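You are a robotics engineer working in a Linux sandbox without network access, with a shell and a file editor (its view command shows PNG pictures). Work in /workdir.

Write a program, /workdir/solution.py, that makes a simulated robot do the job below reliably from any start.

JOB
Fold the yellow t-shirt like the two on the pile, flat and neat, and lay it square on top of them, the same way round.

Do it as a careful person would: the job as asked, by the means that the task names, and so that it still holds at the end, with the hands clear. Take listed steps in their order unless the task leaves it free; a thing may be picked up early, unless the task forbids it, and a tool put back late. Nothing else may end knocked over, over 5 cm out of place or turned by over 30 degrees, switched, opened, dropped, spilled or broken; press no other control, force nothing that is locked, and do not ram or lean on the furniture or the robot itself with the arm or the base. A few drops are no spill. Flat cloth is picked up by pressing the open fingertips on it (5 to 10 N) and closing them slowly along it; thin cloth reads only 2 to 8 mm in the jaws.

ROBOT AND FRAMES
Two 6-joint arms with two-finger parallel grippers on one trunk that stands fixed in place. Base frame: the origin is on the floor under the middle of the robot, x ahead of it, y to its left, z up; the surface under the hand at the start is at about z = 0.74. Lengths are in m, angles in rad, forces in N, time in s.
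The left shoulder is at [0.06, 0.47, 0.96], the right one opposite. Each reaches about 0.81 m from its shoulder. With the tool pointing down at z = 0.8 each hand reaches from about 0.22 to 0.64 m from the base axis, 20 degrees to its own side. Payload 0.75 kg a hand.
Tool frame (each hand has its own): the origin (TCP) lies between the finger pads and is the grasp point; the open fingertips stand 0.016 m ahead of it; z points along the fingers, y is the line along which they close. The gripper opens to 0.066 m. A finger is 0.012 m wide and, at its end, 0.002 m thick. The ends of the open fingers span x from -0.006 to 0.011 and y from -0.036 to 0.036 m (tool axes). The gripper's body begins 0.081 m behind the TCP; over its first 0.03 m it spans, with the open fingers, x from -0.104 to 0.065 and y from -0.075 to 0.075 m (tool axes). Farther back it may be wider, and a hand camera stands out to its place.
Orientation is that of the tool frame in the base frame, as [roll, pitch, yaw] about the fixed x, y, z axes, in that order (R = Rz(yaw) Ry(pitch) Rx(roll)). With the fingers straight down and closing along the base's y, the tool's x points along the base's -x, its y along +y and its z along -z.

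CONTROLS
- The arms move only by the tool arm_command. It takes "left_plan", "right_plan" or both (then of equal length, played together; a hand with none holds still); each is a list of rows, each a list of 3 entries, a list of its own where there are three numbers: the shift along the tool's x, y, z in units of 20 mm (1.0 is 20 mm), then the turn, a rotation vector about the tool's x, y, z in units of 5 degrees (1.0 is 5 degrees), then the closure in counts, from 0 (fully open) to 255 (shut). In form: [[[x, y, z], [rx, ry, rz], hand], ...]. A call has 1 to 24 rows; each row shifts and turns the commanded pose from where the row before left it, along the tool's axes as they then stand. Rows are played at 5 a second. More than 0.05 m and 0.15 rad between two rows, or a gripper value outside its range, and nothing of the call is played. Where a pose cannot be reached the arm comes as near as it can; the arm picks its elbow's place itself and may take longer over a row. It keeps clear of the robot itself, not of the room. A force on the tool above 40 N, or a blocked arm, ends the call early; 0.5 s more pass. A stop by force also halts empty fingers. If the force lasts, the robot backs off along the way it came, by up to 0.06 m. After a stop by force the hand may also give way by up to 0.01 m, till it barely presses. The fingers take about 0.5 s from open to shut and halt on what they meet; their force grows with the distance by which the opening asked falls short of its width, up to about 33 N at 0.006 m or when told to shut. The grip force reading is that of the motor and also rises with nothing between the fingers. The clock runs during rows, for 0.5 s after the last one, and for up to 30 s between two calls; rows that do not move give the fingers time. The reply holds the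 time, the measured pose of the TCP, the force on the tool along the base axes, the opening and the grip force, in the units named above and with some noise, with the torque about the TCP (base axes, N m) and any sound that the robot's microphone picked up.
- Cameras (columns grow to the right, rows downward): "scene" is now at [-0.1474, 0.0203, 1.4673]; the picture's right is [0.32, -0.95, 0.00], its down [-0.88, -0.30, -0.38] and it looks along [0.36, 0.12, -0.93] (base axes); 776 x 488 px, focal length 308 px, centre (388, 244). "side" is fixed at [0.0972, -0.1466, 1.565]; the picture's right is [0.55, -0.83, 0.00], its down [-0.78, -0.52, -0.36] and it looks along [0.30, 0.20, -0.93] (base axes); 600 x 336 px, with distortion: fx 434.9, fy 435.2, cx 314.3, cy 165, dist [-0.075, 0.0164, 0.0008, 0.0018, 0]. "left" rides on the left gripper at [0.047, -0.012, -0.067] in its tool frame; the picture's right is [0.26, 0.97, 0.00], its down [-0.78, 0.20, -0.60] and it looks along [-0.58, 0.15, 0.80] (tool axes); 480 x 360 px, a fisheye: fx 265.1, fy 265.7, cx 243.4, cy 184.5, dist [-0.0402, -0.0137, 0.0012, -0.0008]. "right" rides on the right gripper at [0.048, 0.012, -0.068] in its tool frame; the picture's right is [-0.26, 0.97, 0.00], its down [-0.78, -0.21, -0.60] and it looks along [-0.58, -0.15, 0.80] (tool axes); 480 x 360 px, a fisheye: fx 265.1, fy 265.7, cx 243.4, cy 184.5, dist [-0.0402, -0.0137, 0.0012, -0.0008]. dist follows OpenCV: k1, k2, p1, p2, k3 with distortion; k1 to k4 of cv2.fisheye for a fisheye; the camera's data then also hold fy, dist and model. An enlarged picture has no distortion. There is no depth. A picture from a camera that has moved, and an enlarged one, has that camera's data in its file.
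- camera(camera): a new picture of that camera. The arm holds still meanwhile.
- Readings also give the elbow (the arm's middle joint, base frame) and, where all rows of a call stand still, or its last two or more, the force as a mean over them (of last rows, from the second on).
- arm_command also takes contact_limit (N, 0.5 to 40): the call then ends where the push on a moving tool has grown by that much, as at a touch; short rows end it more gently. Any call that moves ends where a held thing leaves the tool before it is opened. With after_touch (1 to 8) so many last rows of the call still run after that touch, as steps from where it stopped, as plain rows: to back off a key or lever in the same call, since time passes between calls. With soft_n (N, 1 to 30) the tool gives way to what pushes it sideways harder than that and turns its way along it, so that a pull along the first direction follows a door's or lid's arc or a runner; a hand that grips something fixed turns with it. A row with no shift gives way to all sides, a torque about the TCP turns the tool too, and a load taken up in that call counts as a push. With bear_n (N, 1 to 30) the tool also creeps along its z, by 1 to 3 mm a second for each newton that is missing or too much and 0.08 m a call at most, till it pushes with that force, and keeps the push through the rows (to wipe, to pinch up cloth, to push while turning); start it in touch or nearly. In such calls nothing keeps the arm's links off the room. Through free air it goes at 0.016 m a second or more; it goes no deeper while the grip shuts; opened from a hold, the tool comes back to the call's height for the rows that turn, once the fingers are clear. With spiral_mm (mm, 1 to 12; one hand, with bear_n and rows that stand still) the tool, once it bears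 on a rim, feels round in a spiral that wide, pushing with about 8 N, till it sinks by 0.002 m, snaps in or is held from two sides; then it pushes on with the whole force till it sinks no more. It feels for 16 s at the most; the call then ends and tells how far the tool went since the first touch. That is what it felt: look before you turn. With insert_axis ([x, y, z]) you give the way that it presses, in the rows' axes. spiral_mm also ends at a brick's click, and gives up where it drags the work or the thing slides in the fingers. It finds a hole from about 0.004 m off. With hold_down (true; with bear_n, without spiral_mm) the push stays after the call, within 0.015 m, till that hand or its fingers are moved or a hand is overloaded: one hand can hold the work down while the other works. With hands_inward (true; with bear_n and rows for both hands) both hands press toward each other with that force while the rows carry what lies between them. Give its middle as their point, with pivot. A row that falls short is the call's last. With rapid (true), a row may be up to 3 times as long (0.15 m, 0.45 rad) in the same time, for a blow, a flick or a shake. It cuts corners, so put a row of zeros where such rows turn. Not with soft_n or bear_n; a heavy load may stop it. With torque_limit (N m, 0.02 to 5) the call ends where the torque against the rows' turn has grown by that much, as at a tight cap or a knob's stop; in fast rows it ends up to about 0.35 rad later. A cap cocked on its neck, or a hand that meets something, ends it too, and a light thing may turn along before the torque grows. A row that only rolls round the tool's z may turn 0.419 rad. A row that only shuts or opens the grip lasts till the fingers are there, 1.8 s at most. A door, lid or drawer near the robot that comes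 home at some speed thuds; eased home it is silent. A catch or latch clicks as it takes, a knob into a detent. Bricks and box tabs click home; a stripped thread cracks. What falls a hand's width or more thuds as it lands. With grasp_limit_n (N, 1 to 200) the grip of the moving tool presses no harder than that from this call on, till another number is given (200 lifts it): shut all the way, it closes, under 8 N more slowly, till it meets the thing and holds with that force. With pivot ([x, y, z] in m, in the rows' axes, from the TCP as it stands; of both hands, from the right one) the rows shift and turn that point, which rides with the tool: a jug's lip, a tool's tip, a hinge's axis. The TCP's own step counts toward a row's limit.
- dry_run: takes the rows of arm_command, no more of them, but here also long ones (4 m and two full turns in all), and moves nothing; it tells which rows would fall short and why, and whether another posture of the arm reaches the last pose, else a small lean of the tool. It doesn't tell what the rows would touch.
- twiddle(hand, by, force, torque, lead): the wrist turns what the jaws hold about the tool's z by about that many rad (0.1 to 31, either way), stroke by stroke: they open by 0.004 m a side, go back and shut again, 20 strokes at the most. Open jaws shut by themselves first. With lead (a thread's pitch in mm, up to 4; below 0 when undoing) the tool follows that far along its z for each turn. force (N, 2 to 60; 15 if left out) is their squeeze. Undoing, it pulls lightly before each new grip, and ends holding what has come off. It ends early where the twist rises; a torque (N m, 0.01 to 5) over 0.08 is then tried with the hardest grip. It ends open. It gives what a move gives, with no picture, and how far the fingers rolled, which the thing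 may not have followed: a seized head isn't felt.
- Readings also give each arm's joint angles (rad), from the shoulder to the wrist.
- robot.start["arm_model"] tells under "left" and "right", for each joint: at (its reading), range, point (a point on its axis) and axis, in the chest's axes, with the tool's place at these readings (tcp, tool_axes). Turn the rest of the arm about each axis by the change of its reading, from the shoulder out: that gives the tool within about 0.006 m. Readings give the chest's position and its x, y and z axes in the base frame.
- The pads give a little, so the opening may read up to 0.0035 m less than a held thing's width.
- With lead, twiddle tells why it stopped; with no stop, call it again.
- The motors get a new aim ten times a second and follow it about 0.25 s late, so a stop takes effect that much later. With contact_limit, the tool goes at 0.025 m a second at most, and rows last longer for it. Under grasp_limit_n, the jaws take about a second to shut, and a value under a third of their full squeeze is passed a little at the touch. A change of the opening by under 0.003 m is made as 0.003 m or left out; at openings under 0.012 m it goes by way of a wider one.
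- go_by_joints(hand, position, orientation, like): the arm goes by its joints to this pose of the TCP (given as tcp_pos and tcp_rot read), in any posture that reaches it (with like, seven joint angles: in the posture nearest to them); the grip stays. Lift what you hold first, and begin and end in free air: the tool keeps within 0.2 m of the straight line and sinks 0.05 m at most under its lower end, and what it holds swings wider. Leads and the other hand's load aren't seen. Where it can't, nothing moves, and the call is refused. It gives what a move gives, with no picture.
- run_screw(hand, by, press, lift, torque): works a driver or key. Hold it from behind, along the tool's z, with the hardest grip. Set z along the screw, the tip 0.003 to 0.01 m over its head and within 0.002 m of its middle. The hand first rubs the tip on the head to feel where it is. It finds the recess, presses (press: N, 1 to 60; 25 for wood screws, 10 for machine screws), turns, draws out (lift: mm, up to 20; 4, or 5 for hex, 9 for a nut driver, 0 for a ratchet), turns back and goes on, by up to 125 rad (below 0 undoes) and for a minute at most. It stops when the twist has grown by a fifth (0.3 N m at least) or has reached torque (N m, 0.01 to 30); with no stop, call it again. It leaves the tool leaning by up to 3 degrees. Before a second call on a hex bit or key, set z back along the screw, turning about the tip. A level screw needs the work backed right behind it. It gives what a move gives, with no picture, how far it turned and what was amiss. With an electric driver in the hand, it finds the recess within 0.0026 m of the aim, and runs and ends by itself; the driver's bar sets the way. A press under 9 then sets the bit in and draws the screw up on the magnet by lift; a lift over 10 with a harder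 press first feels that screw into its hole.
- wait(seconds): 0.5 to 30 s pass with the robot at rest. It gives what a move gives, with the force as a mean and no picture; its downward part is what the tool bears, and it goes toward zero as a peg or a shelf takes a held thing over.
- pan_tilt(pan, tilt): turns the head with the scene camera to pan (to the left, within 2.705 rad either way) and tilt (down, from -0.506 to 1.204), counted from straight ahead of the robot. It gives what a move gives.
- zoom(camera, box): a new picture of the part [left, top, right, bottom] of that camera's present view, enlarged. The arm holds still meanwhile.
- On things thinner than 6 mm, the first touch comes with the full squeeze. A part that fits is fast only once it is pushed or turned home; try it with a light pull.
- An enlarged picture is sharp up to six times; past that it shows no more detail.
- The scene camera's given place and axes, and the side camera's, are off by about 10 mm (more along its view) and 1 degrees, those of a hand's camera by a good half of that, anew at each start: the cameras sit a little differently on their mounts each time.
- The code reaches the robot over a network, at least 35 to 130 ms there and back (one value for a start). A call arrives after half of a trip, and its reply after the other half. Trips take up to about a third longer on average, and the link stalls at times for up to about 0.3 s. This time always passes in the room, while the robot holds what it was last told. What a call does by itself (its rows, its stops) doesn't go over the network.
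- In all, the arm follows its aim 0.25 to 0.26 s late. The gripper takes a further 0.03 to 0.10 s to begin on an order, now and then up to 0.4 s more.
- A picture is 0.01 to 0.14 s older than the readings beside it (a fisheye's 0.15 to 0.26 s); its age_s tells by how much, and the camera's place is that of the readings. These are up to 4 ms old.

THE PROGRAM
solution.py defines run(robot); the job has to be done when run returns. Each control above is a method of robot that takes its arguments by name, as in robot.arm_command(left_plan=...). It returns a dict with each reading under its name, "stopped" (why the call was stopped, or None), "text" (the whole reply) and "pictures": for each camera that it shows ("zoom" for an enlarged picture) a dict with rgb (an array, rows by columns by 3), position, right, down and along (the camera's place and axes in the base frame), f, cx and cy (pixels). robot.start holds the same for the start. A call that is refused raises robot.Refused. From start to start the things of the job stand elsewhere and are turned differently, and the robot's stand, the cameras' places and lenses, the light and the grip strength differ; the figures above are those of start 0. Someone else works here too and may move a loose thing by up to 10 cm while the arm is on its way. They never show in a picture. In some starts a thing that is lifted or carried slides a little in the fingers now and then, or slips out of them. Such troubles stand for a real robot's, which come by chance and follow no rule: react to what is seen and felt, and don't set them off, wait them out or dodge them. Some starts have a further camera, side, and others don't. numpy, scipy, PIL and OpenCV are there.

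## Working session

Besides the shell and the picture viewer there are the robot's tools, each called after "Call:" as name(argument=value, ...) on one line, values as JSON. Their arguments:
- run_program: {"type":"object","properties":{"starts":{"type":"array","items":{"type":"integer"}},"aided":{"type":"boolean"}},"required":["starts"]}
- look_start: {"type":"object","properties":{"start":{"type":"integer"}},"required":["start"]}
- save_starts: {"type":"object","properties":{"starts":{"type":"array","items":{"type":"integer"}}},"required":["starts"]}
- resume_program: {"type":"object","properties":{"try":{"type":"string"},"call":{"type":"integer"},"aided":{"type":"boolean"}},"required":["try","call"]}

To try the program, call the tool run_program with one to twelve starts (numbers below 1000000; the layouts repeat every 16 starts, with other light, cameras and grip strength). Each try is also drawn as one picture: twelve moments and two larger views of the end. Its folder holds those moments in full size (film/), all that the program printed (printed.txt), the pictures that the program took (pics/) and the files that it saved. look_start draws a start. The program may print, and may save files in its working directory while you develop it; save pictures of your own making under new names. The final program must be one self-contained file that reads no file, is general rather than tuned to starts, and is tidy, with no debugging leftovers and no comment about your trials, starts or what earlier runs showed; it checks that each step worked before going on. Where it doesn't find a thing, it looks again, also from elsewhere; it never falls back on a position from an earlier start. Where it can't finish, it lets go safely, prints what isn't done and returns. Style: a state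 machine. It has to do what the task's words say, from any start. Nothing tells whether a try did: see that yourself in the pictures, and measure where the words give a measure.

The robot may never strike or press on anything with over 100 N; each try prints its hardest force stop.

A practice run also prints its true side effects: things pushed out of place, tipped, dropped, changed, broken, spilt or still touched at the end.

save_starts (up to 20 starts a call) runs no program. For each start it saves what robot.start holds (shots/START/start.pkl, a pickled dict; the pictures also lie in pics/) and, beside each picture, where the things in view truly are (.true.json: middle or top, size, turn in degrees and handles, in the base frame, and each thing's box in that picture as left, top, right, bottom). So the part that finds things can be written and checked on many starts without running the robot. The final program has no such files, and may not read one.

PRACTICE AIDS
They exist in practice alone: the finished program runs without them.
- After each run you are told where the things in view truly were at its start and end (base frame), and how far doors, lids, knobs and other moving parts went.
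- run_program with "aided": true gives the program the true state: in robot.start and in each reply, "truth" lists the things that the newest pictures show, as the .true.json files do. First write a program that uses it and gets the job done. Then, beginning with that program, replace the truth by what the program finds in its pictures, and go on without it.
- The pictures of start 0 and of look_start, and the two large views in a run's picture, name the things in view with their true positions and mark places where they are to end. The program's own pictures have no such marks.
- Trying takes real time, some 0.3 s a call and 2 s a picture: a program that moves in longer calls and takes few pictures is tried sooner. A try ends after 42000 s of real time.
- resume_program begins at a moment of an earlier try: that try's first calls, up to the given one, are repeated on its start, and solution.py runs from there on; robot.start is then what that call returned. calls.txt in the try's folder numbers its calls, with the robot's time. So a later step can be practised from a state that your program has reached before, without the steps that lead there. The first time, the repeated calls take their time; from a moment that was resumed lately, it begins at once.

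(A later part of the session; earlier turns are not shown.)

```bash
cd /workdir; cat dev/src/b_camera.py dev/src/c_scene.py dev/src/d_shirt.py
```

```text
# ---------------------------------------------------------------- camera

class View:
    """A picture with its camera, whose place and axes carry the correction found for them."""

    def __init__(self, picture, correction=np.zeros(6)):
        self.picture = picture
        self.rgb = picture["rgb"]
        self.position = np.asarray(picture["position"]) + correction[:3]
        axes = np.array([picture["right"], picture["down"], picture["along"]], float)
        self.axes = Rotation.from_rotvec(correction[3:]).apply(axes)
        self.focal = picture["f"]
        self.centre = np.array([picture["cx"], picture["cy"]])

    def pixel(self, points):
        seen = (np.asarray(points) - self.position) @ self.axes.T
        return self.centre + self.focal * seen[..., :2] / seen[..., 2:]

    def pixels_per_metre(self, point):
        return self.focal / ((point - self.position) @ self.axes[2])

    def ray(self, pixels):
        return self.axes[2] + (np.asarray(pixels) - self.centre) / self.focal @ self.axes[:2]

    def place(self, pixels, height):
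        """Where pixels lie on the level that is so high over the table."""
        ray = self.ray(pixels)
        return self.position[:2] + ray[..., :2] * (TABLE_Z + height - self.position[2]) / ray[..., 2:]

    def sample(self, points):
        """The colours at a grid of points; black where the picture does not reach."""
        pixels = self.pixel(points).astype(np.float32)
        return cv2.remap(self.rgb, pixels[..., 0], pixels[..., 1], cv2.INTER_LINEAR)


class Plan:
    """A picture redrawn as seen from straight above, on one level over the table."""

    def __init__(self, view, centre, half, cell, height=0.005):
        self.view, self.centre, self.half, self.cell, self.height = view, np.asarray(centre, float), half, cell, height
        self.count = int(half / cell)
        steps = (self.count - np.arange(2 * self.count)) * cell
        self.xy = np.stack(np.meshgrid(centre[0] + steps, centre[1] + steps, indexing="ij"), -1)
        self.rgb = view.sample(np.dstack([self.xy, np.full(self.xy.shape[:2], TABLE_Z + height)]))

    def world(self, pixels):
        return self.centre + (self.count - np.asarray(pixels)[..., ::-1]) * self.cell

    def pixel(self, xy):
        return (self.count - (np.asarray(xy)[..., :2] - self.centre) / self.cell)[..., ::-1]

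    def read(self, image, xy):
        column, row = np.moveaxis(self.pixel(xy), -1, 0)
        return ndimage.map_coordinates(image, [row, column], order=1, mode="nearest")

    def fill(self, polygon):
        mask = np.zeros(self.xy.shape[:2], np.uint8)
        return cv2.fillPoly(mask, [np.round(self.pixel(polygon)).astype(np.int32)], 1) > 0


def find_fingertip(view, hand):
    """The pixel of the shut fingers' point, a dark wedge near where the hand is read; or None."""
    cell, reach, radius = 0.0005, 160, 50
    expected = view.pixel(hand.tip)
    ahead = unit(expected - view.pixel(hand.tip - 0.03 * hand.rot.apply(UP)))
    axes = np.array([ahead, left_of(ahead)]) * cell * view.pixels_per_metre(hand.tip)
    grid = np.stack(np.meshgrid(*[np.arange(-reach, reach + 1)] * 2), -1)
    pixels = (expected + grid @ axes).astype(np.float32)
    patch = cv2.remap(view.rgb, pixels[..., 0], pixels[..., 1], cv2.INTER_LINEAR, borderMode=cv2.BORDER_REPLICATE)
    bright = patch.max(2)
    dark = (bright < 0.55 * np.median(bright[:, reach:])).astype(np.uint8)
    outline = largest_contour(cv2.morphologyEx(dark, cv2.MORPH_OPEN, np.ones((3, 3), np.uint8)))
    if not len(outline):
        return None
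    dark = cv2.fillPoly(np.zeros(dark.shape, np.float32), [outline], 1.0)
    x, y = np.meshgrid(*[np.arange(-radius, radius + 1)] * 2)
    distance, bearing = np.hypot(x, y), np.degrees(np.abs(np.arctan2(y, x)))
    inside, around = (distance <= radius) & (bearing > 160), (distance <= radius) & (bearing < 135)
    weights = (inside / inside.sum() - 3 * around / around.sum()) / (0.5 + distance / radius)
    fit = cv2.filter2D(dark, -1, (weights / weights[inside].sum()).astype(np.float32))[radius:-radius, radius:-radius]
    if fit.max() < 0.75:
        return None
    best = max(grid[radius:-radius, radius:-radius][fit >= 0.75], key=lambda place: place[0])
    point = grid[(np.linalg.norm(grid - best, axis=-1) < radius) & (dark > 0)]
    return expected + (point[point[:, 0] >= point[:, 0].max() - 3].mean(0) - [1, 0]) @ axes


def solve_camera(sightings):
    """The camera's correction and each hand's own offset, from four or more sightings that agree; or None.

    A sighting is (hand, tip, picture, pixel).
    """
    def misfit(x, used):
        errors = []
        for hand, tip, picture, pixel in used:
            view = View(picture, x[:6])
            offset = x[6:8] if hand == "left" else x[8:]
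            errors += list((view.pixel(tip + np.r_[offset, 0]) - pixel) / view.pixels_per_metre(tip) / 0.002)
        return np.r_[errors, x[:3] / 0.012, x[3:6] / 0.02, x[6:] / 0.004]

    for count in range(len(sightings), 3, -1):
        fit = min((least_squares(misfit, np.zeros(10), x_scale=0.01, args=(used,))
                   for used in itertools.combinations(sightings, count)), key=lambda fit: fit.cost)
        log("   camera", count, fit.x, f"cost {fit.cost:.1f} worst {np.abs(fit.fun[:-10]).max() * 2:.1f} mm")  #D
        if np.abs(fit.fun[:-10]).max() < 2.5 and fit.cost < 20:
            return fit.x[:6], {"left": fit.x[6:8], "right": fit.x[8:]}
    return None
# ---------------------------------------------------------------- what lies on the table

def colour_logs(rgb, blur=0.8):
    return np.log(cv2.GaussianBlur(rgb.astype(np.float32), (0, 0), blur) + 8).transpose(2, 0, 1)


def disc(radius):
    return cv2.getStructuringElement(cv2.MORPH_ELLIPSE, (2 * int(radius) + 1,) * 2)


def largest_contour(mask):
    contours = cv2.findContours(mask.astype(np.uint8), cv2.RETR_EXTERNAL, cv2.CHAIN_APPROX_NONE)[0]
    return max(contours, key=cv2.contourArea)[:, 0] if contours else np.zeros((0, 2), np.int32)


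def area_of(outline):
    return cv2.contourArea(outline.astype(np.float32)) if len(outline) > 2 else 0.0


def find_table(plan, inside):
    """The corners of the table around a point: each side is the longest straight edge at which light wood ends."""
    _, green, blue = colour_logs(plan.rgb, 1.2)
    fall = np.dstack(np.gradient(3 * green - 2 * blue))
    edge = (np.linalg.norm(fall, axis=-1) > 0.06) & (green > np.percentile(green, 75) - 0.8)
    edge &= ndimage.binary_erosion(plan.rgb.any(-1) & (blue_mask(plan) == 0), disc(4))
    points, facing = plan.xy[edge] - inside, angle_of(fall[edge].T)
    turns, marks = np.radians(np.arange(360)), np.arange(0.05, 1.2, plan.cell)
    votes = [np.histogram(points[np.abs(wrap(facing - turn)) < 0.3] @ heading(turn), marks)[0] for turn in turns]
    votes = ndimage.convolve1d(votes, [1, 2, 2, 1], axis=1)
    first = votes.max(1).reshape(4, 90).sum(0).argmax()
    normals, distances = [], []
    for near in (first + 90 * np.arange(4)[:, None] + np.arange(-3, 4)) % 360:
        best = near[votes[near].max(1).argmax()]
        normals.append(heading(turns[best]))
        distances.append(marks[votes[best].argmax() + 1 if votes[best].max() * plan.cell > 1.0 else -1])
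    return inside + [np.linalg.solve([normals[i - 1], normals[i]], [distances[i - 1], distances[i]]) for i in range(4)]


def yellow_mask(plan):
    """What is yellower than the table around it, which turns yellowish in strong light; gaps in glare are closed."""
    red, green, blue = colour_logs(plan.rgb)
    yellow = 2 * green - red - blue
    small = cv2.resize(yellow, None, fx=plan.cell / 0.008, fy=plan.cell / 0.008, interpolation=cv2.INTER_AREA)
    bare = (small < 0.33) & (small > -0.02)
    for _ in range(3):
        weight = cv2.GaussianBlur(bare.astype(np.float32), (0, 0), 5)
        level = cv2.GaussianBlur(small * bare, (0, 0), 5) / (weight + 1e-3)
        bare &= small < level + 0.1
    excess = yellow - cv2.resize(level, yellow.shape[::-1])
    glare = plan.rgb[..., 1] > 248
    mask = cv2.morphologyEx((excess > np.where(glare, 0.17, 0.27)).astype(np.uint8), cv2.MORPH_OPEN, disc(1))
    return mask | glare & cv2.morphologyEx(mask, cv2.MORPH_CLOSE, disc(0.015 / plan.cell))


def blue_mask(plan):
    red, _, blue = colour_logs(plan.rgb)
    return cv2.morphologyEx((blue - red > 0.12).astype(np.uint8), cv2.MORPH_OPEN, disc(1))


def red_mask(plan):
    red, green, _ = colour_logs(plan.rgb)
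    return cv2.morphologyEx((red - green > 0.5).astype(np.uint8), cv2.MORPH_OPEN, disc(1))


def resampled(outline, step=0.003):
    """A closed outline with evenly spaced points, running counter-clockwise."""
    if cv2.contourArea(outline.astype(np.float32), oriented=True) < 0:
        outline = outline[::-1]
    closed = ndimage.gaussian_filter1d(outline, 1.0, axis=0, mode="wrap")
    closed = np.vstack([closed, closed[:1]])
    run = np.r_[0, np.cumsum(np.linalg.norm(np.diff(closed, axis=0), axis=1))]
    marks = np.arange(0, run[-1], step)
    return np.stack([np.interp(marks, run, column) for column in closed.T], 1)


def outward_normals(outline, span=3):
    tangent = np.roll(outline, -span, axis=0) - np.roll(outline, span, axis=0)
    return np.stack([tangent[:, 1], -tangent[:, 0]], 1) / (np.linalg.norm(tangent, axis=1)[:, None] + 1e-9)


def true_outline(plan, outline, thickness):
    """A thick thing's outline without what its rounded edge hides behind it in a slanted view."""
    normals = outward_normals(outline, 5)
    slant = ((outline - plan.view.position[:2]) * normals).sum(1) / (plan.view.position[2] - TABLE_Z)
    return outline - normals * (thickness / 2 * (np.hypot(1, slant) - 1))[:, None]


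def extent_of(outline, frame):
    """The lowest and the highest (u, v) of an outline, without its small bumps."""
    return np.percentile(frame.local(outline), [6, 94], axis=0)


class Box:
    """The rectangle that a folded garment fills; its frame lies in the middle."""

    def __init__(self, outline, along):
        turns = angle_of(along) + np.radians(np.arange(-45, 45, 0.5))
        normals = outward_normals(outline, 6)
        bearings = np.arctan2(normals[:, 1], normals[:, 0])
        votes = np.exp(-(wrap(bearings - turns[:, None], np.pi / 2) / 0.15) ** 2).sum(1)
        frame = Frame(outline.mean(0), heading(turns[votes.argmax()]))
        low, high = extent_of(outline, frame)
        self.frame = Frame(frame.world((low + high) / 2), frame.v)
        self.size = high - low
        self.outline = outline

    def corners(self, margin=0.0):
        return self.frame.world(np.array([[-1, -1], [1, -1], [1, 1], [-1, 1]]) * (self.size / 2 + margin))


def find_pile(view, centre, half, cell):
    """The top shirt of the pile; its collar is at the end with cut corners and a seam on top."""
    plan = Plan(view, centre, half, cell, 0.75 * PILE_HEIGHT)
    outline = plan.world(largest_contour(blue_mask(plan)))
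    if not 0.022 < area_of(outline) < 0.055:
        return None
    outline = true_outline(plan, resampled(outline), PILE_HEIGHT / 2)
    box = Box(outline, [1, 0])
    green = colour_logs(plan.rgb, 0.0015 / cell)[1]
    seams = np.abs(cv2.Laplacian(green, -1))
    inner = plan.fill(box.corners(-0.02))
    gaps = cKDTree(outline).query(box.corners())[0]
    gaps = gaps + np.roll(gaps, -1)
    ends = (box.corners() + np.roll(box.corners(), -1, axis=0)) / 2
    lines = np.array([seams[inner & (np.linalg.norm(plan.xy - end, axis=-1) < 0.055)].mean() for end in ends])
    log("   pile ends", 1000 * gaps, lines / lines.mean())  #D
    return Box(outline, box.frame.origin - ends[(gaps * lines).argmax()])
# ---------------------------------------------------------------- the shirt

# Its pattern, in a Frame whose origin lies between the collar's tips.
HALF_WIDTH, LENGTH, ARMPIT = 0.145, 0.385, 0.16
COLLAR_TIP = 0.047
SHOULDER_END = np.array([0.115, 0.04])
SLEEVE_END = np.array([0.2, 0.13])
UPPER_HALF = np.array([[0.0, 0.004], [COLLAR_TIP, -0.002], [0.06, 0.011], [0.14, 0.048], [0.22, 0.097], [0.182, 0.166]])
SLEEVE_AXIS = 0.5
CREASE, HALF_LENGTH = 0.078, 0.19               # the u of the long creases, and the v of the cross fold
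HEM_GRIP = 0.12
PRINT_MIDDLE = np.array([-0.006, 0.104])        # of the print's blue part; its red lid lies toward the collar
LID_SLANT = 0.12                                # by how much the line through both leans from the shirt's axis
SIDES = (1, -1)

Match = namedtuple("Match", "frame score")


def pattern_of(halves):
    """Points along the outline with their outward normals, from each side's lines of corners.

    The lines are given as for the side with positive u, and run from the collar toward the hem.
    """
    points, normals = [], []
    for side, lines in halves.items():
        for line in lines:
            for start, end in zip(line, line[1:]):
                way = np.subtract(end, start)
                count = max(round(np.linalg.norm(way) / 0.008), 1)
                points += [(start + way * (i + 0.5) / count) * [side, 1] for i in range(count)]
                normals += [-left_of(unit(way)) * [side, 1]] * count
    return np.array(points), np.array(normals)


HEM_PATTERN = pattern_of({side: [[(HALF_WIDTH, LENGTH - 0.12), (HALF_WIDTH, LENGTH), (0.0, LENGTH)]] for side in SIDES})
UPPER_PATTERN = pattern_of({side: [UPPER_HALF] for side in SIDES})


def find_print(plan, outline):
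    """The blue of the print on the shirt's chest: blue patches that lie within the yellow outline's hull."""
    hull = plan.fill(cv2.convexHull(outline.astype(np.float32))[:, 0])
    inner = cv2.erode(hull.astype(np.uint8), disc(0.006 / plan.cell))
    labels, count = ndimage.label(blue_mask(plan))
    shares = ndimage.mean(inner, labels, np.arange(1, count + 1)) if count else []
    return np.isin(labels, np.flatnonzero(np.asarray(shares) > 0.5) + 1).astype(np.uint8)


def from_line(values):
    """How far evenly spaced values lie from the straight line that most of them follow."""
    slope, offset = siegelslopes(values)
    return values - offset - slope * np.arange(len(values))


def farthest_pair(points):
    return list(np.unravel_index(cdist(points, points).argmax(), (len(points), len(points))))


class Shirt:
    """The yellow shirt as one picture shows it."""

    def __init__(self, plan):
        self.plan = plan
        yellow = yellow_mask(plan)
        outline = plan.world(largest_contour(yellow))
        if area_of(outline) < 0.005:
            raise NotFound("the yellow shirt is not in view")
        motif = find_print(plan, outline)
        self.print_area = motif.sum() * plan.cell ** 2
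        self.shows_print = self.print_area > 1e-4
        self.print_centre = plan.xy[motif > 0].mean(0) if self.shows_print else np.zeros(2)
        near = cv2.dilate(motif, disc(0.02 / plan.cell))
        outline = plan.world(largest_contour(
            yellow | near & cv2.morphologyEx(yellow | motif, cv2.MORPH_CLOSE, disc(0.02 / plan.cell))))
        self.area = area_of(outline)
        self.mask = plan.fill(outline)
        self.lid = plan.xy[(red_mask(plan) & near & self.mask) > 0]
        self.outline = resampled(outline)
        self.centre = plan.xy[self.mask].mean(0)
        self.distance = plan.cell * (ndimage.distance_transform_edt(~self.mask)
                                     - ndimage.distance_transform_edt(self.mask))

    def _fit(self, pattern, poses, slack):
        """For each pose of a pattern, the share of its points that lie on an edge facing their way."""
        v = np.stack([np.cos(poses[:, 2]), np.sin(poses[:, 2])], -1)[:, None]
        u = v[..., ::-1] * [-1, 1]
        points = poses[:, None, :2] + pattern[0][:, :1] * u + pattern[0][:, 1:] * v
        normals = pattern[1][:, :1] * u + pattern[1][:, 1:] * v
        outer, inner = (self.plan.read(self.distance, points + normals * step) for step in (0.003, -0.003))
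        misfit = np.hypot((outer + inner) / 2, 2 * np.minimum(outer - inner - 0.003, 0))
        return np.exp(-(misfit / slack) ** 2).mean(1)

    def match(self, pattern):
        """The frame in which a pattern fits the outline best."""
        middle = pattern[0].mean(0)
        pattern = (pattern[0] - middle, pattern[1])
        normals = outward_normals(self.outline, 8)[::2]
        poses = []
        for point, normal in zip(pattern[0][::3], pattern[1][::3]):
            angles = np.arctan2(normals[:, 1], normals[:, 0]) - angle_of(normal[::-1])
            v = heading(angles).T
            poses.append(np.column_stack([self.outline[::2] - point[0] * v[:, ::-1] * [-1, 1] - point[1] * v, angles]))
        poses = np.vstack(poses)
        steps = np.stack(np.meshgrid(*[np.arange(-2, 3)] * 3), -1).reshape(-1, 3)
        matches = []
        for pose in poses[np.argsort(-self._fit(pattern, poses, 0.012))[:12]]:
            for size in (0.004, 0.002, 0.0007):
                tried = pose + steps * [size, size, 8 * size]
                shares = self._fit(pattern, tried, 0.008)
                pose = tried[shares.argmax()]
            frame = Frame(pose[:2], heading(pose[2]))
            matches.append(Match(Frame(frame.world(-middle), frame.v), shares.max()))
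        return max(matches, key=lambda match: match.score)

    def collar(self, axis):
        """The frame between the collar's two tips, near the top of another frame's axis, and how far they stand out."""
        points = axis.local(self.outline)
        bulge = ((self.outline - (np.roll(self.outline, 6, 0) + np.roll(self.outline, -6, 0)) / 2)
                 * outward_normals(self.outline, 6)).sum(1)
        aside, down = np.abs(points[:, 0]), points[:, 1]
        near = np.flatnonzero((down < down[aside < 0.07].min() + 0.03) & (aside < 0.1))
        first, second = (a.ravel() for a in np.meshgrid(near, near))
        apart, middle = points[second] - points[first], (points[first] + points[second]) / 2
        fits = (np.abs(apart - [2 * COLLAR_TIP, 0.0]) < [0.017, 0.022]).all(1) & (np.abs(middle[:, 0]) < 0.04)
        scores = fits * np.sqrt(np.maximum(bulge[first], 0) * np.maximum(bulge[second], 0))
        return Match(Frame(axis.world(middle[scores.argmax()]), axis.v), scores.max())

    def chest(self):
        """The shirt's frame as its print tells it; None where too little of the print shows."""
        if self.print_area < 0.0018 or len(self.lid) * self.plan.cell ** 2 < 1.4e-4:
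            return None
        frame = Frame(self.print_centre, heading(angle_of(self.print_centre - self.lid.mean(0)) + LID_SLANT))
        return Frame(frame.world(-PRINT_MIDDLE), frame.v)

    def side_edge(self, frame, side, low, high):
        """How far out the outline lies on one side, at stations along the shirt."""
        u, v = frame.local(self.outline).T
        return np.array([np.max(side * u[np.abs(v - station) < 0.005], initial=-1.0)
                         for station in np.arange(low, high + 1e-6, 0.01)])

    def end_edge(self, frame, end, u):
        """Where the outline crosses the line u, at the collar's end (-1) or the hem's (1)."""
        across, v = frame.local(self.outline).T
        return end * np.max(end * v[np.abs(across - u) < 0.003], initial=-1.0)

    def far_ends(self):
        """The two points of a heap that lie farthest apart, the nearer first, each with the way it sticks out.

        On the side away from the camera the outline is that of raised cloth, which truly lies nearer.
        A thin tip counts for less than a broad end.
        """
        camera = self.plan.view.position
        slant = (self.outline - camera[:2]) / (camera[2] - TABLE_Z)
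        facing = (outward_normals(self.outline, 8) * slant).sum(1) / np.linalg.norm(slant, axis=1)
        points = self.outline - slant * (0.028 * np.maximum(facing, 0) ** 3)[:, None]
        blunt = ndimage.uniform_filter1d(points, 15, axis=0, mode="wrap")
        near = (cdist(points, blunt[farthest_pair(blunt)]) < 0.04).any(1).nonzero()[0]
        ends = sorted(near[farthest_pair(points[near])], key=lambda i: points[i, 0])
        return [(points[i], self.way_out(self.outline[i])) for i in ends]

    def way_out(self, end):
        """The way in which the cloth sticks out at a point of its outline."""
        cloth = self.plan.xy[self.mask]
        return unit(end - cloth[np.linalg.norm(cloth - end, axis=1) < 0.04].mean(0))

    def sleeve_end(self, frame, side):
        """The middle of what lies farthest out along one sleeve."""
        points = frame.local(self.outline)
        extent = points @ [side * np.cos(SLEEVE_AXIS), np.sin(SLEEVE_AXIS)] - (points[:, 1] > ARMPIT + 0.05)
        return self.tip_by(extent - 3 * np.maximum(HALF_WIDTH + 0.01 - side * points[:, 0], 0))

    def tip_by(self, extent):
        """The middle of the piece of the outline whose points have the greatest extent."""
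        near = np.linalg.norm(self.outline - self.outline[extent.argmax()], axis=1) < 0.07
        return self.outline[near & (extent > extent.max() - 0.008)].mean(0)

    def widest_points(self, frame):
        """Where the shirt reaches out farthest to each side."""
        return [self.tip_by(side * frame.local(self.outline)[:, 0]) for side in SIDES]

    def sleeve_ends(self, hem):
        """The ends of both sleeves, found by the hem's frame or else by the pattern of the shirt's top; or none."""
        if hem:
            ends = self.widest_points(hem)
            return ends if np.abs(hem.local(ends)[:, 0]).min() > HALF_WIDTH + 0.021 else []
        frame, score = self.match(UPPER_PATTERN)
        log(f"   upper {score:.2f}")  #D
        return [self.sleeve_end(frame, side) for side in SIDES] if score > 0.6 and self.area > 0.05 else []

    def chest_ends(self):
        """What reaches out farthest to both sides of the print, where that is more than a rolled edge; or none."""
        frame = self.chest()
        if not frame:
            return []
        u, v = frame.local(self.outline).T
        ends = [self.tip_by(side * u - 0.25 * v - (v > ARMPIT + 0.04)) for side in SIDES]
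        reach = frame.local(ends)[:, 0] * SIDES
        return ends if reach.min() > 0.095 and reach.sum() > 0.25 else []

    def collar_end(self):
        """Where the print tells that the collar lies, and the way out of the shirt there; or none."""
        frame = self.chest()
        if frame:
            return [frame.world([0.0, self.end_edge(frame, -1, 0.0)]), -frame.v]
        ends = [end for end, _ in self.far_ends()]
        end = min(ends, key=lambda end: np.linalg.norm(end - self.print_centre))
        return [end, unit(end - self.centre)] if self.shows_print and np.linalg.norm(np.subtract(*ends)) > 0.3 else []

    def limb_ends(self):
        """The ends of two narrow parts that stick far out of a heap; or none."""
        extent = self.plan.read(self.plan.cell * ndimage.distance_transform_edt(self.distance > -0.048), self.outline)
        other = extent * (np.linalg.norm(self.outline - self.tip_by(extent), axis=1) > 0.2)
        return [self.tip_by(extent), self.tip_by(other)] if other.max() > 0.09 and self.area > 0.04 else []

    def neighbouring_corners(self, choose):
        """Of a shirt laid down from a diagonal: the corner that hung lowest, and one end chosen by its distance."""
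        ends = [end for end, _ in self.far_ends()]
        right, left = sorted(ends, key=lambda end: end[1])
        aside = (self.outline - right) @ left_of(unit(left - right))
        corner = self.tip_by(aside)
        return [corner, choose(ends, key=lambda end: np.linalg.norm(end - corner))] if aside.max() > 0.07 else []

    def has_moved(self, plan):
        """Whether a newer picture, with the hands in it, shows yellow cloth where there was none."""
        lit = plan.rgb[..., 1] > 0.45 * np.median(self.plan.rgb[self.mask, 1])
        seen = plan.xy[(yellow_mask(plan) > 0) & lit]
        return (self.plan.read(self.distance, seen) > 0.008).sum() * plan.cell ** 2 > 0.0006
```

```bash
cd /workdir; cat dev/src/e_plan.py
```

```text
# ---------------------------------------------------------------- planning

# The hands' way as (v, height) when they lay the shirt open: its body goes down away from the robot,
# then they draw back, which turns the collar out from under it.
LAY_OPEN = [(-0.3, 0.31), (-0.23, 0.25), (0.05, 0.125), (0.03, 0.085), (-0.035, 0.02)]
LAY_BY_COLLAR = [(-0.2, 0.33), (-0.27, 0.44), (-0.28, 0.38), (0.0, 0.06), (0.02, 0.025)]    # the same for one hand
# Their way as (u, height) when they hold a crease: out to the other crease, and back over what is laid.
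TUCK = [(0.06, 0.33), (0.055, 0.295), (-0.094, 0.157), (-0.064, 0.117), (0.01, 0.05), (0.038, 0.032), (0.055, 0.02)]
TUCK_TURN = 4                                   # the first waypoint after the other crease has formed
TUCK_EXTRA = np.array([0.01, -0.002])           # how much more cloth lies between the creases at the collar and the hem
RETUCK_EXTRA = np.array([0.004, -0.006])        # the same where the shirt has been unfolded from a strip
# Their way as (u, height) when they hold a strip's edge and lay its other side open.
UNFOLD = [(-0.2, 0.34), (-0.22, 0.3), (0.04, 0.045)]
# Their way as (v, height) over the pile's middle when they hold the strip by its fold.
STACK = [(-0.117, 0.223), (-0.117, 0.188), (-0.115, 0.163), (-0.091, 0.14), (0.035, 0.05), (0.06, 0.028)]
STACK_TOUCH = 2                                 # the first waypoint at which the shirt touches the pile
RIDGE = 0.065                                   # the v of the ridge that these grips leave
# One hand's way as (v, height) over the pile's middle when it draws the folded shirt onto it.
DRAW = [(-0.14, 0.1), (-0.06, 0.13), (-0.01, 0.125), (0.05, 0.065), (0.072, 0.03)]
BESIDE_PILE = 0.255                             # how far from the pile's middle the folded shirt lies before that
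CREASE_SPAN, CREASE_MIDDLE = 0.325, 0.208       # distance and middle (v) of the two grips on a crease
CREASE_SLACK, FOLD_SLACK = 0.5, 0.3
PILE_ROOM = 0.04                                # that a grip needs beside the pile

# The fingers come down width apart along across, with their middle lead beyond the point meet on
# which they shut. The hand may turn by slack from that; roll lowers the finger on the across side.
# Where they then hold less than least, they try again one step farther into the cloth.
Grip = namedtuple("Grip", "meet across width lead slack roll step least pitch", defaults=(ANY_CLOTH, 0.3))
Posture = namedtuple("Posture", "cost place rot")


def edge_grip(edge, out, depth):
    """One finger stays on the cloth while the other sweeps the edge up against it."""
    width = depth + 0.018
    return Grip(edge - out * depth, out, width, width / 2, 0.9, 0.1, -0.005 * out)


def end_grip(end, out, depth):
    """The fingers come down on both sides of something that sticks out, leaning away from the folds behind it."""
    return Grip(end - out * depth, left_of(out), 0.03 + depth, 0.006, 0.9, 0.0, -0.007 * out, pitch=0.55)


def crease_grip(middle, across, inward, slack):
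    """Both fingers come down on the cloth and gather a ridge of its front and back."""
    return Grip(middle, across, 0.042, 0.006, slack, 0.0, 0.002 * inward, TWO_LAYERS)


def loose_grip(middle, along, inward):
    """Both fingers come down on the cloth and gather it, whichever way suits the hand."""
    return Grip(middle, along, 0.042, 0.0, 1.3, 0.0, 0.003 * inward, TWO_LAYERS)


def fold_grip(middle, along, inward, slack):
    """Both fingers come down on the strip and gather a ridge across it, with the side that is tucked under."""
    return Grip(middle, along, 0.058, 0.006, slack, 0.0, 0.004 * inward, FOUR_LAYERS)


def packet_grip(fold, out):
    """One finger comes down on the folded shirt and the other beside its fold."""
    return Grip(fold - 0.028 * out, out, 0.056, 0.004, 0.1, 0.0, -0.003 * out, TWO_LAYERS, 0.35)


def postures_for(hand, grip, pile):
    """The postures in which a hand can make a grip, best first."""
    turn, flip, pitch = (a.ravel() for a in np.meshgrid(
        np.linspace(-grip.slack, grip.slack, 9), [-1, 1], np.arange(0.1, STEEPEST_PITCH + 0.01, 0.1)))
    across = angle_of(grip.across) + turn
    yaw = across + flip * np.pi / 2
    rot = Rotation.from_euler("ZYX", np.column_stack([yaw, np.pi - pitch, -flip * grip.roll]))
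    place = grip.meet + grip.lead * heading(across).T
    tip = np.column_stack([place, np.full(len(place), TABLE_Z + grip.width / 2 * np.sin(grip.roll))])
    margin = np.minimum(reach_margin(hand, tip, rot), reach_margin(hand, at(grip.meet, 0.0), rot))
    fingers = [[0, side * grip.width / 2, z] for side in SIDES for z in (0, -0.02)]
    hull = tip[:, None] + np.vstack([HAND_HULL, fingers]) @ rot.as_matrix().transpose(0, 2, 1)
    in_pile = np.minimum(depth_in(pile.corners(0.018), hull), TABLE_Z + PILE_HEIGHT + 0.012 - hull[..., 2])
    away = np.abs(wrap(yaw - azimuth(hand, grip.meet)))
    cost = (turn / grip.slack) ** 2 + 2 * (pitch - grip.pitch) ** 2 + 0.3 * away + 40 * np.maximum(0.02 - margin, 0)
    cost += 150 * np.maximum(in_pile.max(1), 0)
    clear = (in_pile.max(1) < 0.004) & (depth_in(pile.corners(), grip.meet) < -PILE_ROOM) & (depth_in_deck(hull) < 0)
    clear &= hull[:, :len(HAND_HULL), 2].min(1) > TABLE_Z + 0.008
    usable = np.flatnonzero((margin > 0.002) & clear & (away < 1.6))
    return [Posture(cost[i], place[i], rot[int(i)]) for i in usable[np.argsort(cost[usable])]]


def cost_of(postures):
    return sum(posture.cost for posture in postures)


def choose_postures(grips, pile):
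    """The best postures for a grip by each hand that keep the arms apart; none where there are none."""
    options = [postures_for(hand, grip, pile) for hand, grip in grips.items()]
    for room, choice in itertools.product((0.064, 0.055), sorted(itertools.product(*options), key=cost_of)):
        poses = {hand: (at(posture.place, 0.0), posture.rot) for hand, posture in zip(grips, choice)}
        if len(poses) == 1 or hands_gap(*poses.values()) > 0.012 and forearms_gap(poses) > room:
            return dict(zip(grips, choice))
    return {}


def sliding_shift(choices, outline, table, pile):
    """How to slide a shirt so that the hands can make one of these choices of grips; None where that does not help."""
    options = []
    for way, turn, grips in itertools.product((0.05, 0.08, 0.11, 0.15), np.radians(np.arange(0, 360, 30)), choices):
        shift = way * heading(turn)
        astray = max(-depth_in(table, outline + shift).min(), depth_in(pile.corners(0.02), outline + shift).max(), 0)
        tried = [[postures_for(hand, grip._replace(meet=grip.meet + share * shift), pile)[:1]
                  for hand, grip in grips.items()] for share in (0.6, 1.0)]
        if astray < 0.06 and all(tried[0] + tried[1]):
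            options.append((cost_of(best for best, in tried[0]) + 5 * way + 40 * astray, shift, grips))
    for _, shift, grips in sorted(options, key=lambda option: option[0])[:12]:
        if choose_postures({hand: grip._replace(meet=grip.meet + shift) for hand, grip in grips.items()}, pile):
            return shift
    return None


def sides_for(along):
    """For each hand, the side of a frame with this direction that lies toward it."""
    return dict(zip(HANDS, SIDES if along[0] > 0 else SIDES[::-1]))


class Spots:
    """Ways in which a frame could lie on the table, to be rated together."""

    def __init__(self, table, pile, origins, turns):
        self.table, self.pile, self.origin = table, pile, np.atleast_2d(origins)
        self.v = heading(np.atleast_1d(turns)).T
        self.sides = sides_for(self.v.mean(0))
        self.pile_shift = np.zeros(2)
        self.cost = 0.06 * np.abs(wrap(np.atleast_1d(turns), np.pi))

    @classmethod
    def everywhere(cls, table, pile, direction):
        turns = direction + np.radians(np.arange(-50, 51, 5))
        x, y, turn = (a.ravel() for a in np.meshgrid(np.arange(0.2, 0.75, 0.01), np.arange(-0.3, 0.4, 0.01), turns))
        return cls(table, pile, np.column_stack([x, y]), turn)

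    def world(self, u, v):
        return self.origin + u * self.v[:, ::-1] * [-1, 1] + v * self.v

    def want(self, margin, enough, weight=1.0):
        """A margin costs a little under enough, and much under zero."""
        self.cost += weight * (np.maximum(enough - margin, 0) + 10 * np.maximum(-margin, 0))

    def on_table(self, u, v, inside=0.0, weight=1.0):
        self.want(depth_in(self.table, self.world(u, v)) - inside, 0.02, weight)

    def off_pile(self, points):
        corners = self.pile.corners(0.015)
        corners = cv2.convexHull(np.float32(np.vstack([corners, corners + self.pile_shift])))[:, 0]
        self.want(-np.max([depth_in(corners, self.world(u, v)) for u, v in points], 0), 0.02, 2.0)

    def before_deck(self, u, v, room):
        self.want(self.world(u, v)[:, 0] - DECK_X - room, 0.02)

    def in_reach(self, hands, points, weight=1.0):
        """One of the hands is to reach all the points, each given as (u, v, height)."""
        margins = [[best_margin(hand, self.world(u, v), height) for u, v, height in points] for hand in hands]
        self.want(np.min(margins, 1).max(0) - 0.005, 0.04, weight)

    def pinch_margin(self, hand, u, v, turns, slack):
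        """The reach to spare for a pinch in which the fingers point within slack of one of these turns from v."""
        way = self.world(u, v) - SHOULDER[hand][:2]
        margins = []
        for turn, pitch in itertools.product(turns, (0.5, STEEPEST_PITCH)):
            yaw = angle_of(self.v.T) + turn
            yaw += np.clip(wrap(angle_of(way.T) - yaw), -slack, slack)
            wrist = way + WRIST[2] * np.sin(pitch) * heading(yaw).T
            height = TABLE_Z - WRIST[2] * np.cos(pitch) - SHOULDER[hand][2]
            margins.append(wrist_range(height) - np.linalg.norm(wrist, axis=1))
        return np.max(margins, 0) - 0.005

    def best(self):
        index = self.cost.argmin()
        return Frame(self.origin[index], self.v[index])


def laying_margin(frame):
    """The reach that the hands have to spare when they lay the shirt on a pile with this frame."""
    return min(best_margin(hand, frame.world([side * 0.06, v]), PILE_HEIGHT + height) - 0.004
               for hand, side in sides_for(frame.v).items() for v, height in STACK)


def both_reach(pile):
    return laying_margin(pile.frame) > -0.03


def fetching_shift(table, pile):
    """The shortest slide, about along its cross axis, that brings the pile well within the reach of both hands.

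    It is zero where the pile stands within their reach, and where no slide leaves room to fold the shirt beside it.
    """
    if laying_margin(pile.frame) > 0.004:
        return np.zeros(2)
    slides = sorted(itertools.product(np.arange(-0.3, 0.3, 0.005), (0.0, -0.25, 0.25)),
                    key=lambda slide: abs(slide[0]) + 0.1 * abs(slide[1]))
    for enough, (way, slant) in itertools.product((0.03, 0.01, 0.0, -0.01, -0.02), slides):
        shift = way * heading(angle_of(pile.frame.u) + slant)
        on_table = depth_in(table, pile.corners() + shift).min() > -0.02
        if on_table and laying_margin(Frame(pile.frame.origin + shift, pile.frame.v)) > enough:
            return shift if has_room(table, pile, shift) else np.zeros(2)
    return np.zeros(2)


def strip_spot(table, pile, side, collar_hand, hem_hand, pile_shift):
    """Where the shirt is to lie with its sides tucked under, its collar away from the robot."""
    spots = Spots.everywhere(table, pile, np.pi)
    spots.pile_shift = pile_shift
    for edge in SIDES:
        spots.on_table(edge * (CREASE + 0.02), 0.0, 0.005)
        spots.on_table(edge * CREASE, LENGTH, -0.01)
        spots.off_pile([(edge * (CREASE + 0.04), v) for v in np.linspace(0.0, LENGTH, 8)])
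        spots.before_deck(edge * CREASE, LENGTH, 0.065)
    spots.off_pile([(u, LENGTH) for u in (-0.05, 0.0, 0.05)] + [(side * 0.06, LENGTH + 0.02)])
    for hand, end in ((collar_hand, -1), (hem_hand, 1)):
        v = CREASE_MIDDLE + end * (CREASE_SPAN / 2 + 0.015)
        spots.in_reach([hand], [(side * u, v, height) for u, height in TUCK])
    for hand, edge in spots.sides.items():
        spots.want(spots.pinch_margin(hand, edge * 0.06, HALF_LENGTH, [-edge * np.pi / 2], FOLD_SLACK), 0.03)
        spots.off_pile([(edge * (CREASE + 0.06), HALF_LENGTH)])
    return spots.best(), spots.cost.min()


def has_room(table, pile, pile_shift):
    """Whether the hands reach enough of the table beside the pile and its way to fold the shirt there."""
    return any(strip_spot(table, pile, side, *hands, pile_shift)[1] < 0.5
               for side in SIDES for hands in (HANDS, HANDS[::-1]))


def packet_spot(table, pile, strip):
    """Where both hands are to lay the folded shirt for one to take it to the pile, turned about as the strip is."""
    spots = Spots.everywhere(table, pile, np.pi)
    spots.cost += 0.1 * np.abs(wrap(angle_of(spots.v.T) - angle_of(strip.v)))
    for hand, side in spots.sides.items():
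        for v in (-0.11, 0.11):
            spots.on_table(side * 0.09, v)
        spots.off_pile([(side * u, v) for u in (0.04, 0.15) for v in (-0.1, 0.0, 0.12)])
        spots.before_deck(side * 0.09, 0.1, 0.06)
        spots.in_reach([hand], [(side * 0.06, v, height) for v, height in STACK])
    return spots.best()


def way_round(pile, packet):
    """Frames from that of the folded shirt, round the pile, to where its fold faces the pile's collar."""
    way, shares = packet.origin - pile.frame.origin, np.linspace(0, 1, 9)
    bearings = angle_of(way) + shares * wrap(angle_of(-pile.frame.v) - angle_of(way))
    turns = angle_of(packet.v) + shares * wrap(angle_of(pile.frame.v) - angle_of(packet.v))
    distances = np.interp(shares, (0, 1), (np.linalg.norm(way), BESIDE_PILE))
    return [Frame(pile.frame.origin + distance * heading(bearing), heading(turn))
            for distance, bearing, turn in zip(distances, bearings, turns)]


def unfolding_spot(table, pile, side, collar_hand, hem_hand):
    """Where a strip is to lie when it is laid down from one edge, so that its other side lies open."""
    spots = Spots.everywhere(table, pile, np.pi)
    for u, v in ((CREASE, 0.0), (CREASE, LENGTH - 0.02), (-HALF_WIDTH, 0.04), (-HALF_WIDTH, LENGTH - 0.02)):
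        spots.on_table(side * u, v)
    spots.off_pile([(-side * SLEEVE_END[0], SLEEVE_END[1])]
                   + [(side * u, v) for u in (CREASE + 0.03, -HALF_WIDTH) for v in np.linspace(0.0, LENGTH, 8)])
    spots.before_deck(-side * CREASE, LENGTH, 0.115)
    for hand, end in ((collar_hand, -1), (hem_hand, 1)):
        v = CREASE_MIDDLE + end * CREASE_SPAN / 2
        spots.in_reach([hand], [(side * u, v, height) for u, height in UNFOLD], 0.5)
        spots.want(spots.pinch_margin(hand, -side * CREASE, v, [np.pi], CREASE_SLACK) - 0.01, 0.05, 0.7)
    return spots.best(), spots.cost.min()


def hem_spot(table, pile):
    """Where the shirt is to lie, its collar away from the robot, when it is laid down from its hem."""
    spots = Spots.everywhere(table, pile, np.pi)
    for hand, side in spots.sides.items():
        spots.on_table(side * SHOULDER_END[0], SHOULDER_END[1], 0.01)
        spots.on_table(side * HALF_WIDTH, LENGTH, 0.015)
        spots.off_pile([(side * SLEEVE_END[0], SLEEVE_END[1])]
                       + [(side * u, v) for u in (0.05, HALF_WIDTH) for v in np.linspace(0.05, LENGTH, 7)])
        spots.before_deck(side * CREASE, 0.0, 0.06)
        spots.before_deck(side * HALF_WIDTH, LENGTH, 0.07)
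        spots.in_reach([hand], [(side * HEM_GRIP, 0.0, 0.39), (side * HEM_GRIP, LENGTH - 0.025, 0.015)])
    return spots.best()


def opening_spot(table, pile, span):
    """Where two hands, span apart, are to end when they lay the shirt away from the robot.

    From there they are to reach one of its creases, the hand on the pile's side at the hem.
    """
    spots = Spots.everywhere(table, pile, 0.0)
    pile_side = np.sign(pile.frame.origin[1])
    spots.cost += np.abs(spots.origin - [0.53, -0.1 * pile_side]) @ [0.3, 0.1]
    for hand, side in spots.sides.items():
        spots.on_table(side * span / 2, 0.0, -0.015)
        spots.on_table(side * HALF_WIDTH, -0.24, 0.0, 0.3)
        spots.off_pile([(side * (span / 2 + 0.035), v) for v in (-0.05, 0.0)]
                       + [(side * u, v) for u in (0.05, HALF_WIDTH) for v in np.linspace(-0.26, 0.03, 6)])
        spots.before_deck(side * HALF_WIDTH, -0.29, 0.02)
        spots.in_reach([hand], [(side * span / 2, 0.0, 0.02), (side * span / 2, -0.31, 0.3)])
    margins = [[spots.pinch_margin(hand, crease * CREASE, -0.17 if side == pile_side else 0.07, [0.0], CREASE_SLACK)
                for hand, side in spots.sides.items()] for crease in SIDES]
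    spots.want(np.min(margins, 1).max(0) - 0.01, 0.05, 0.7)
    return spots.best()
```

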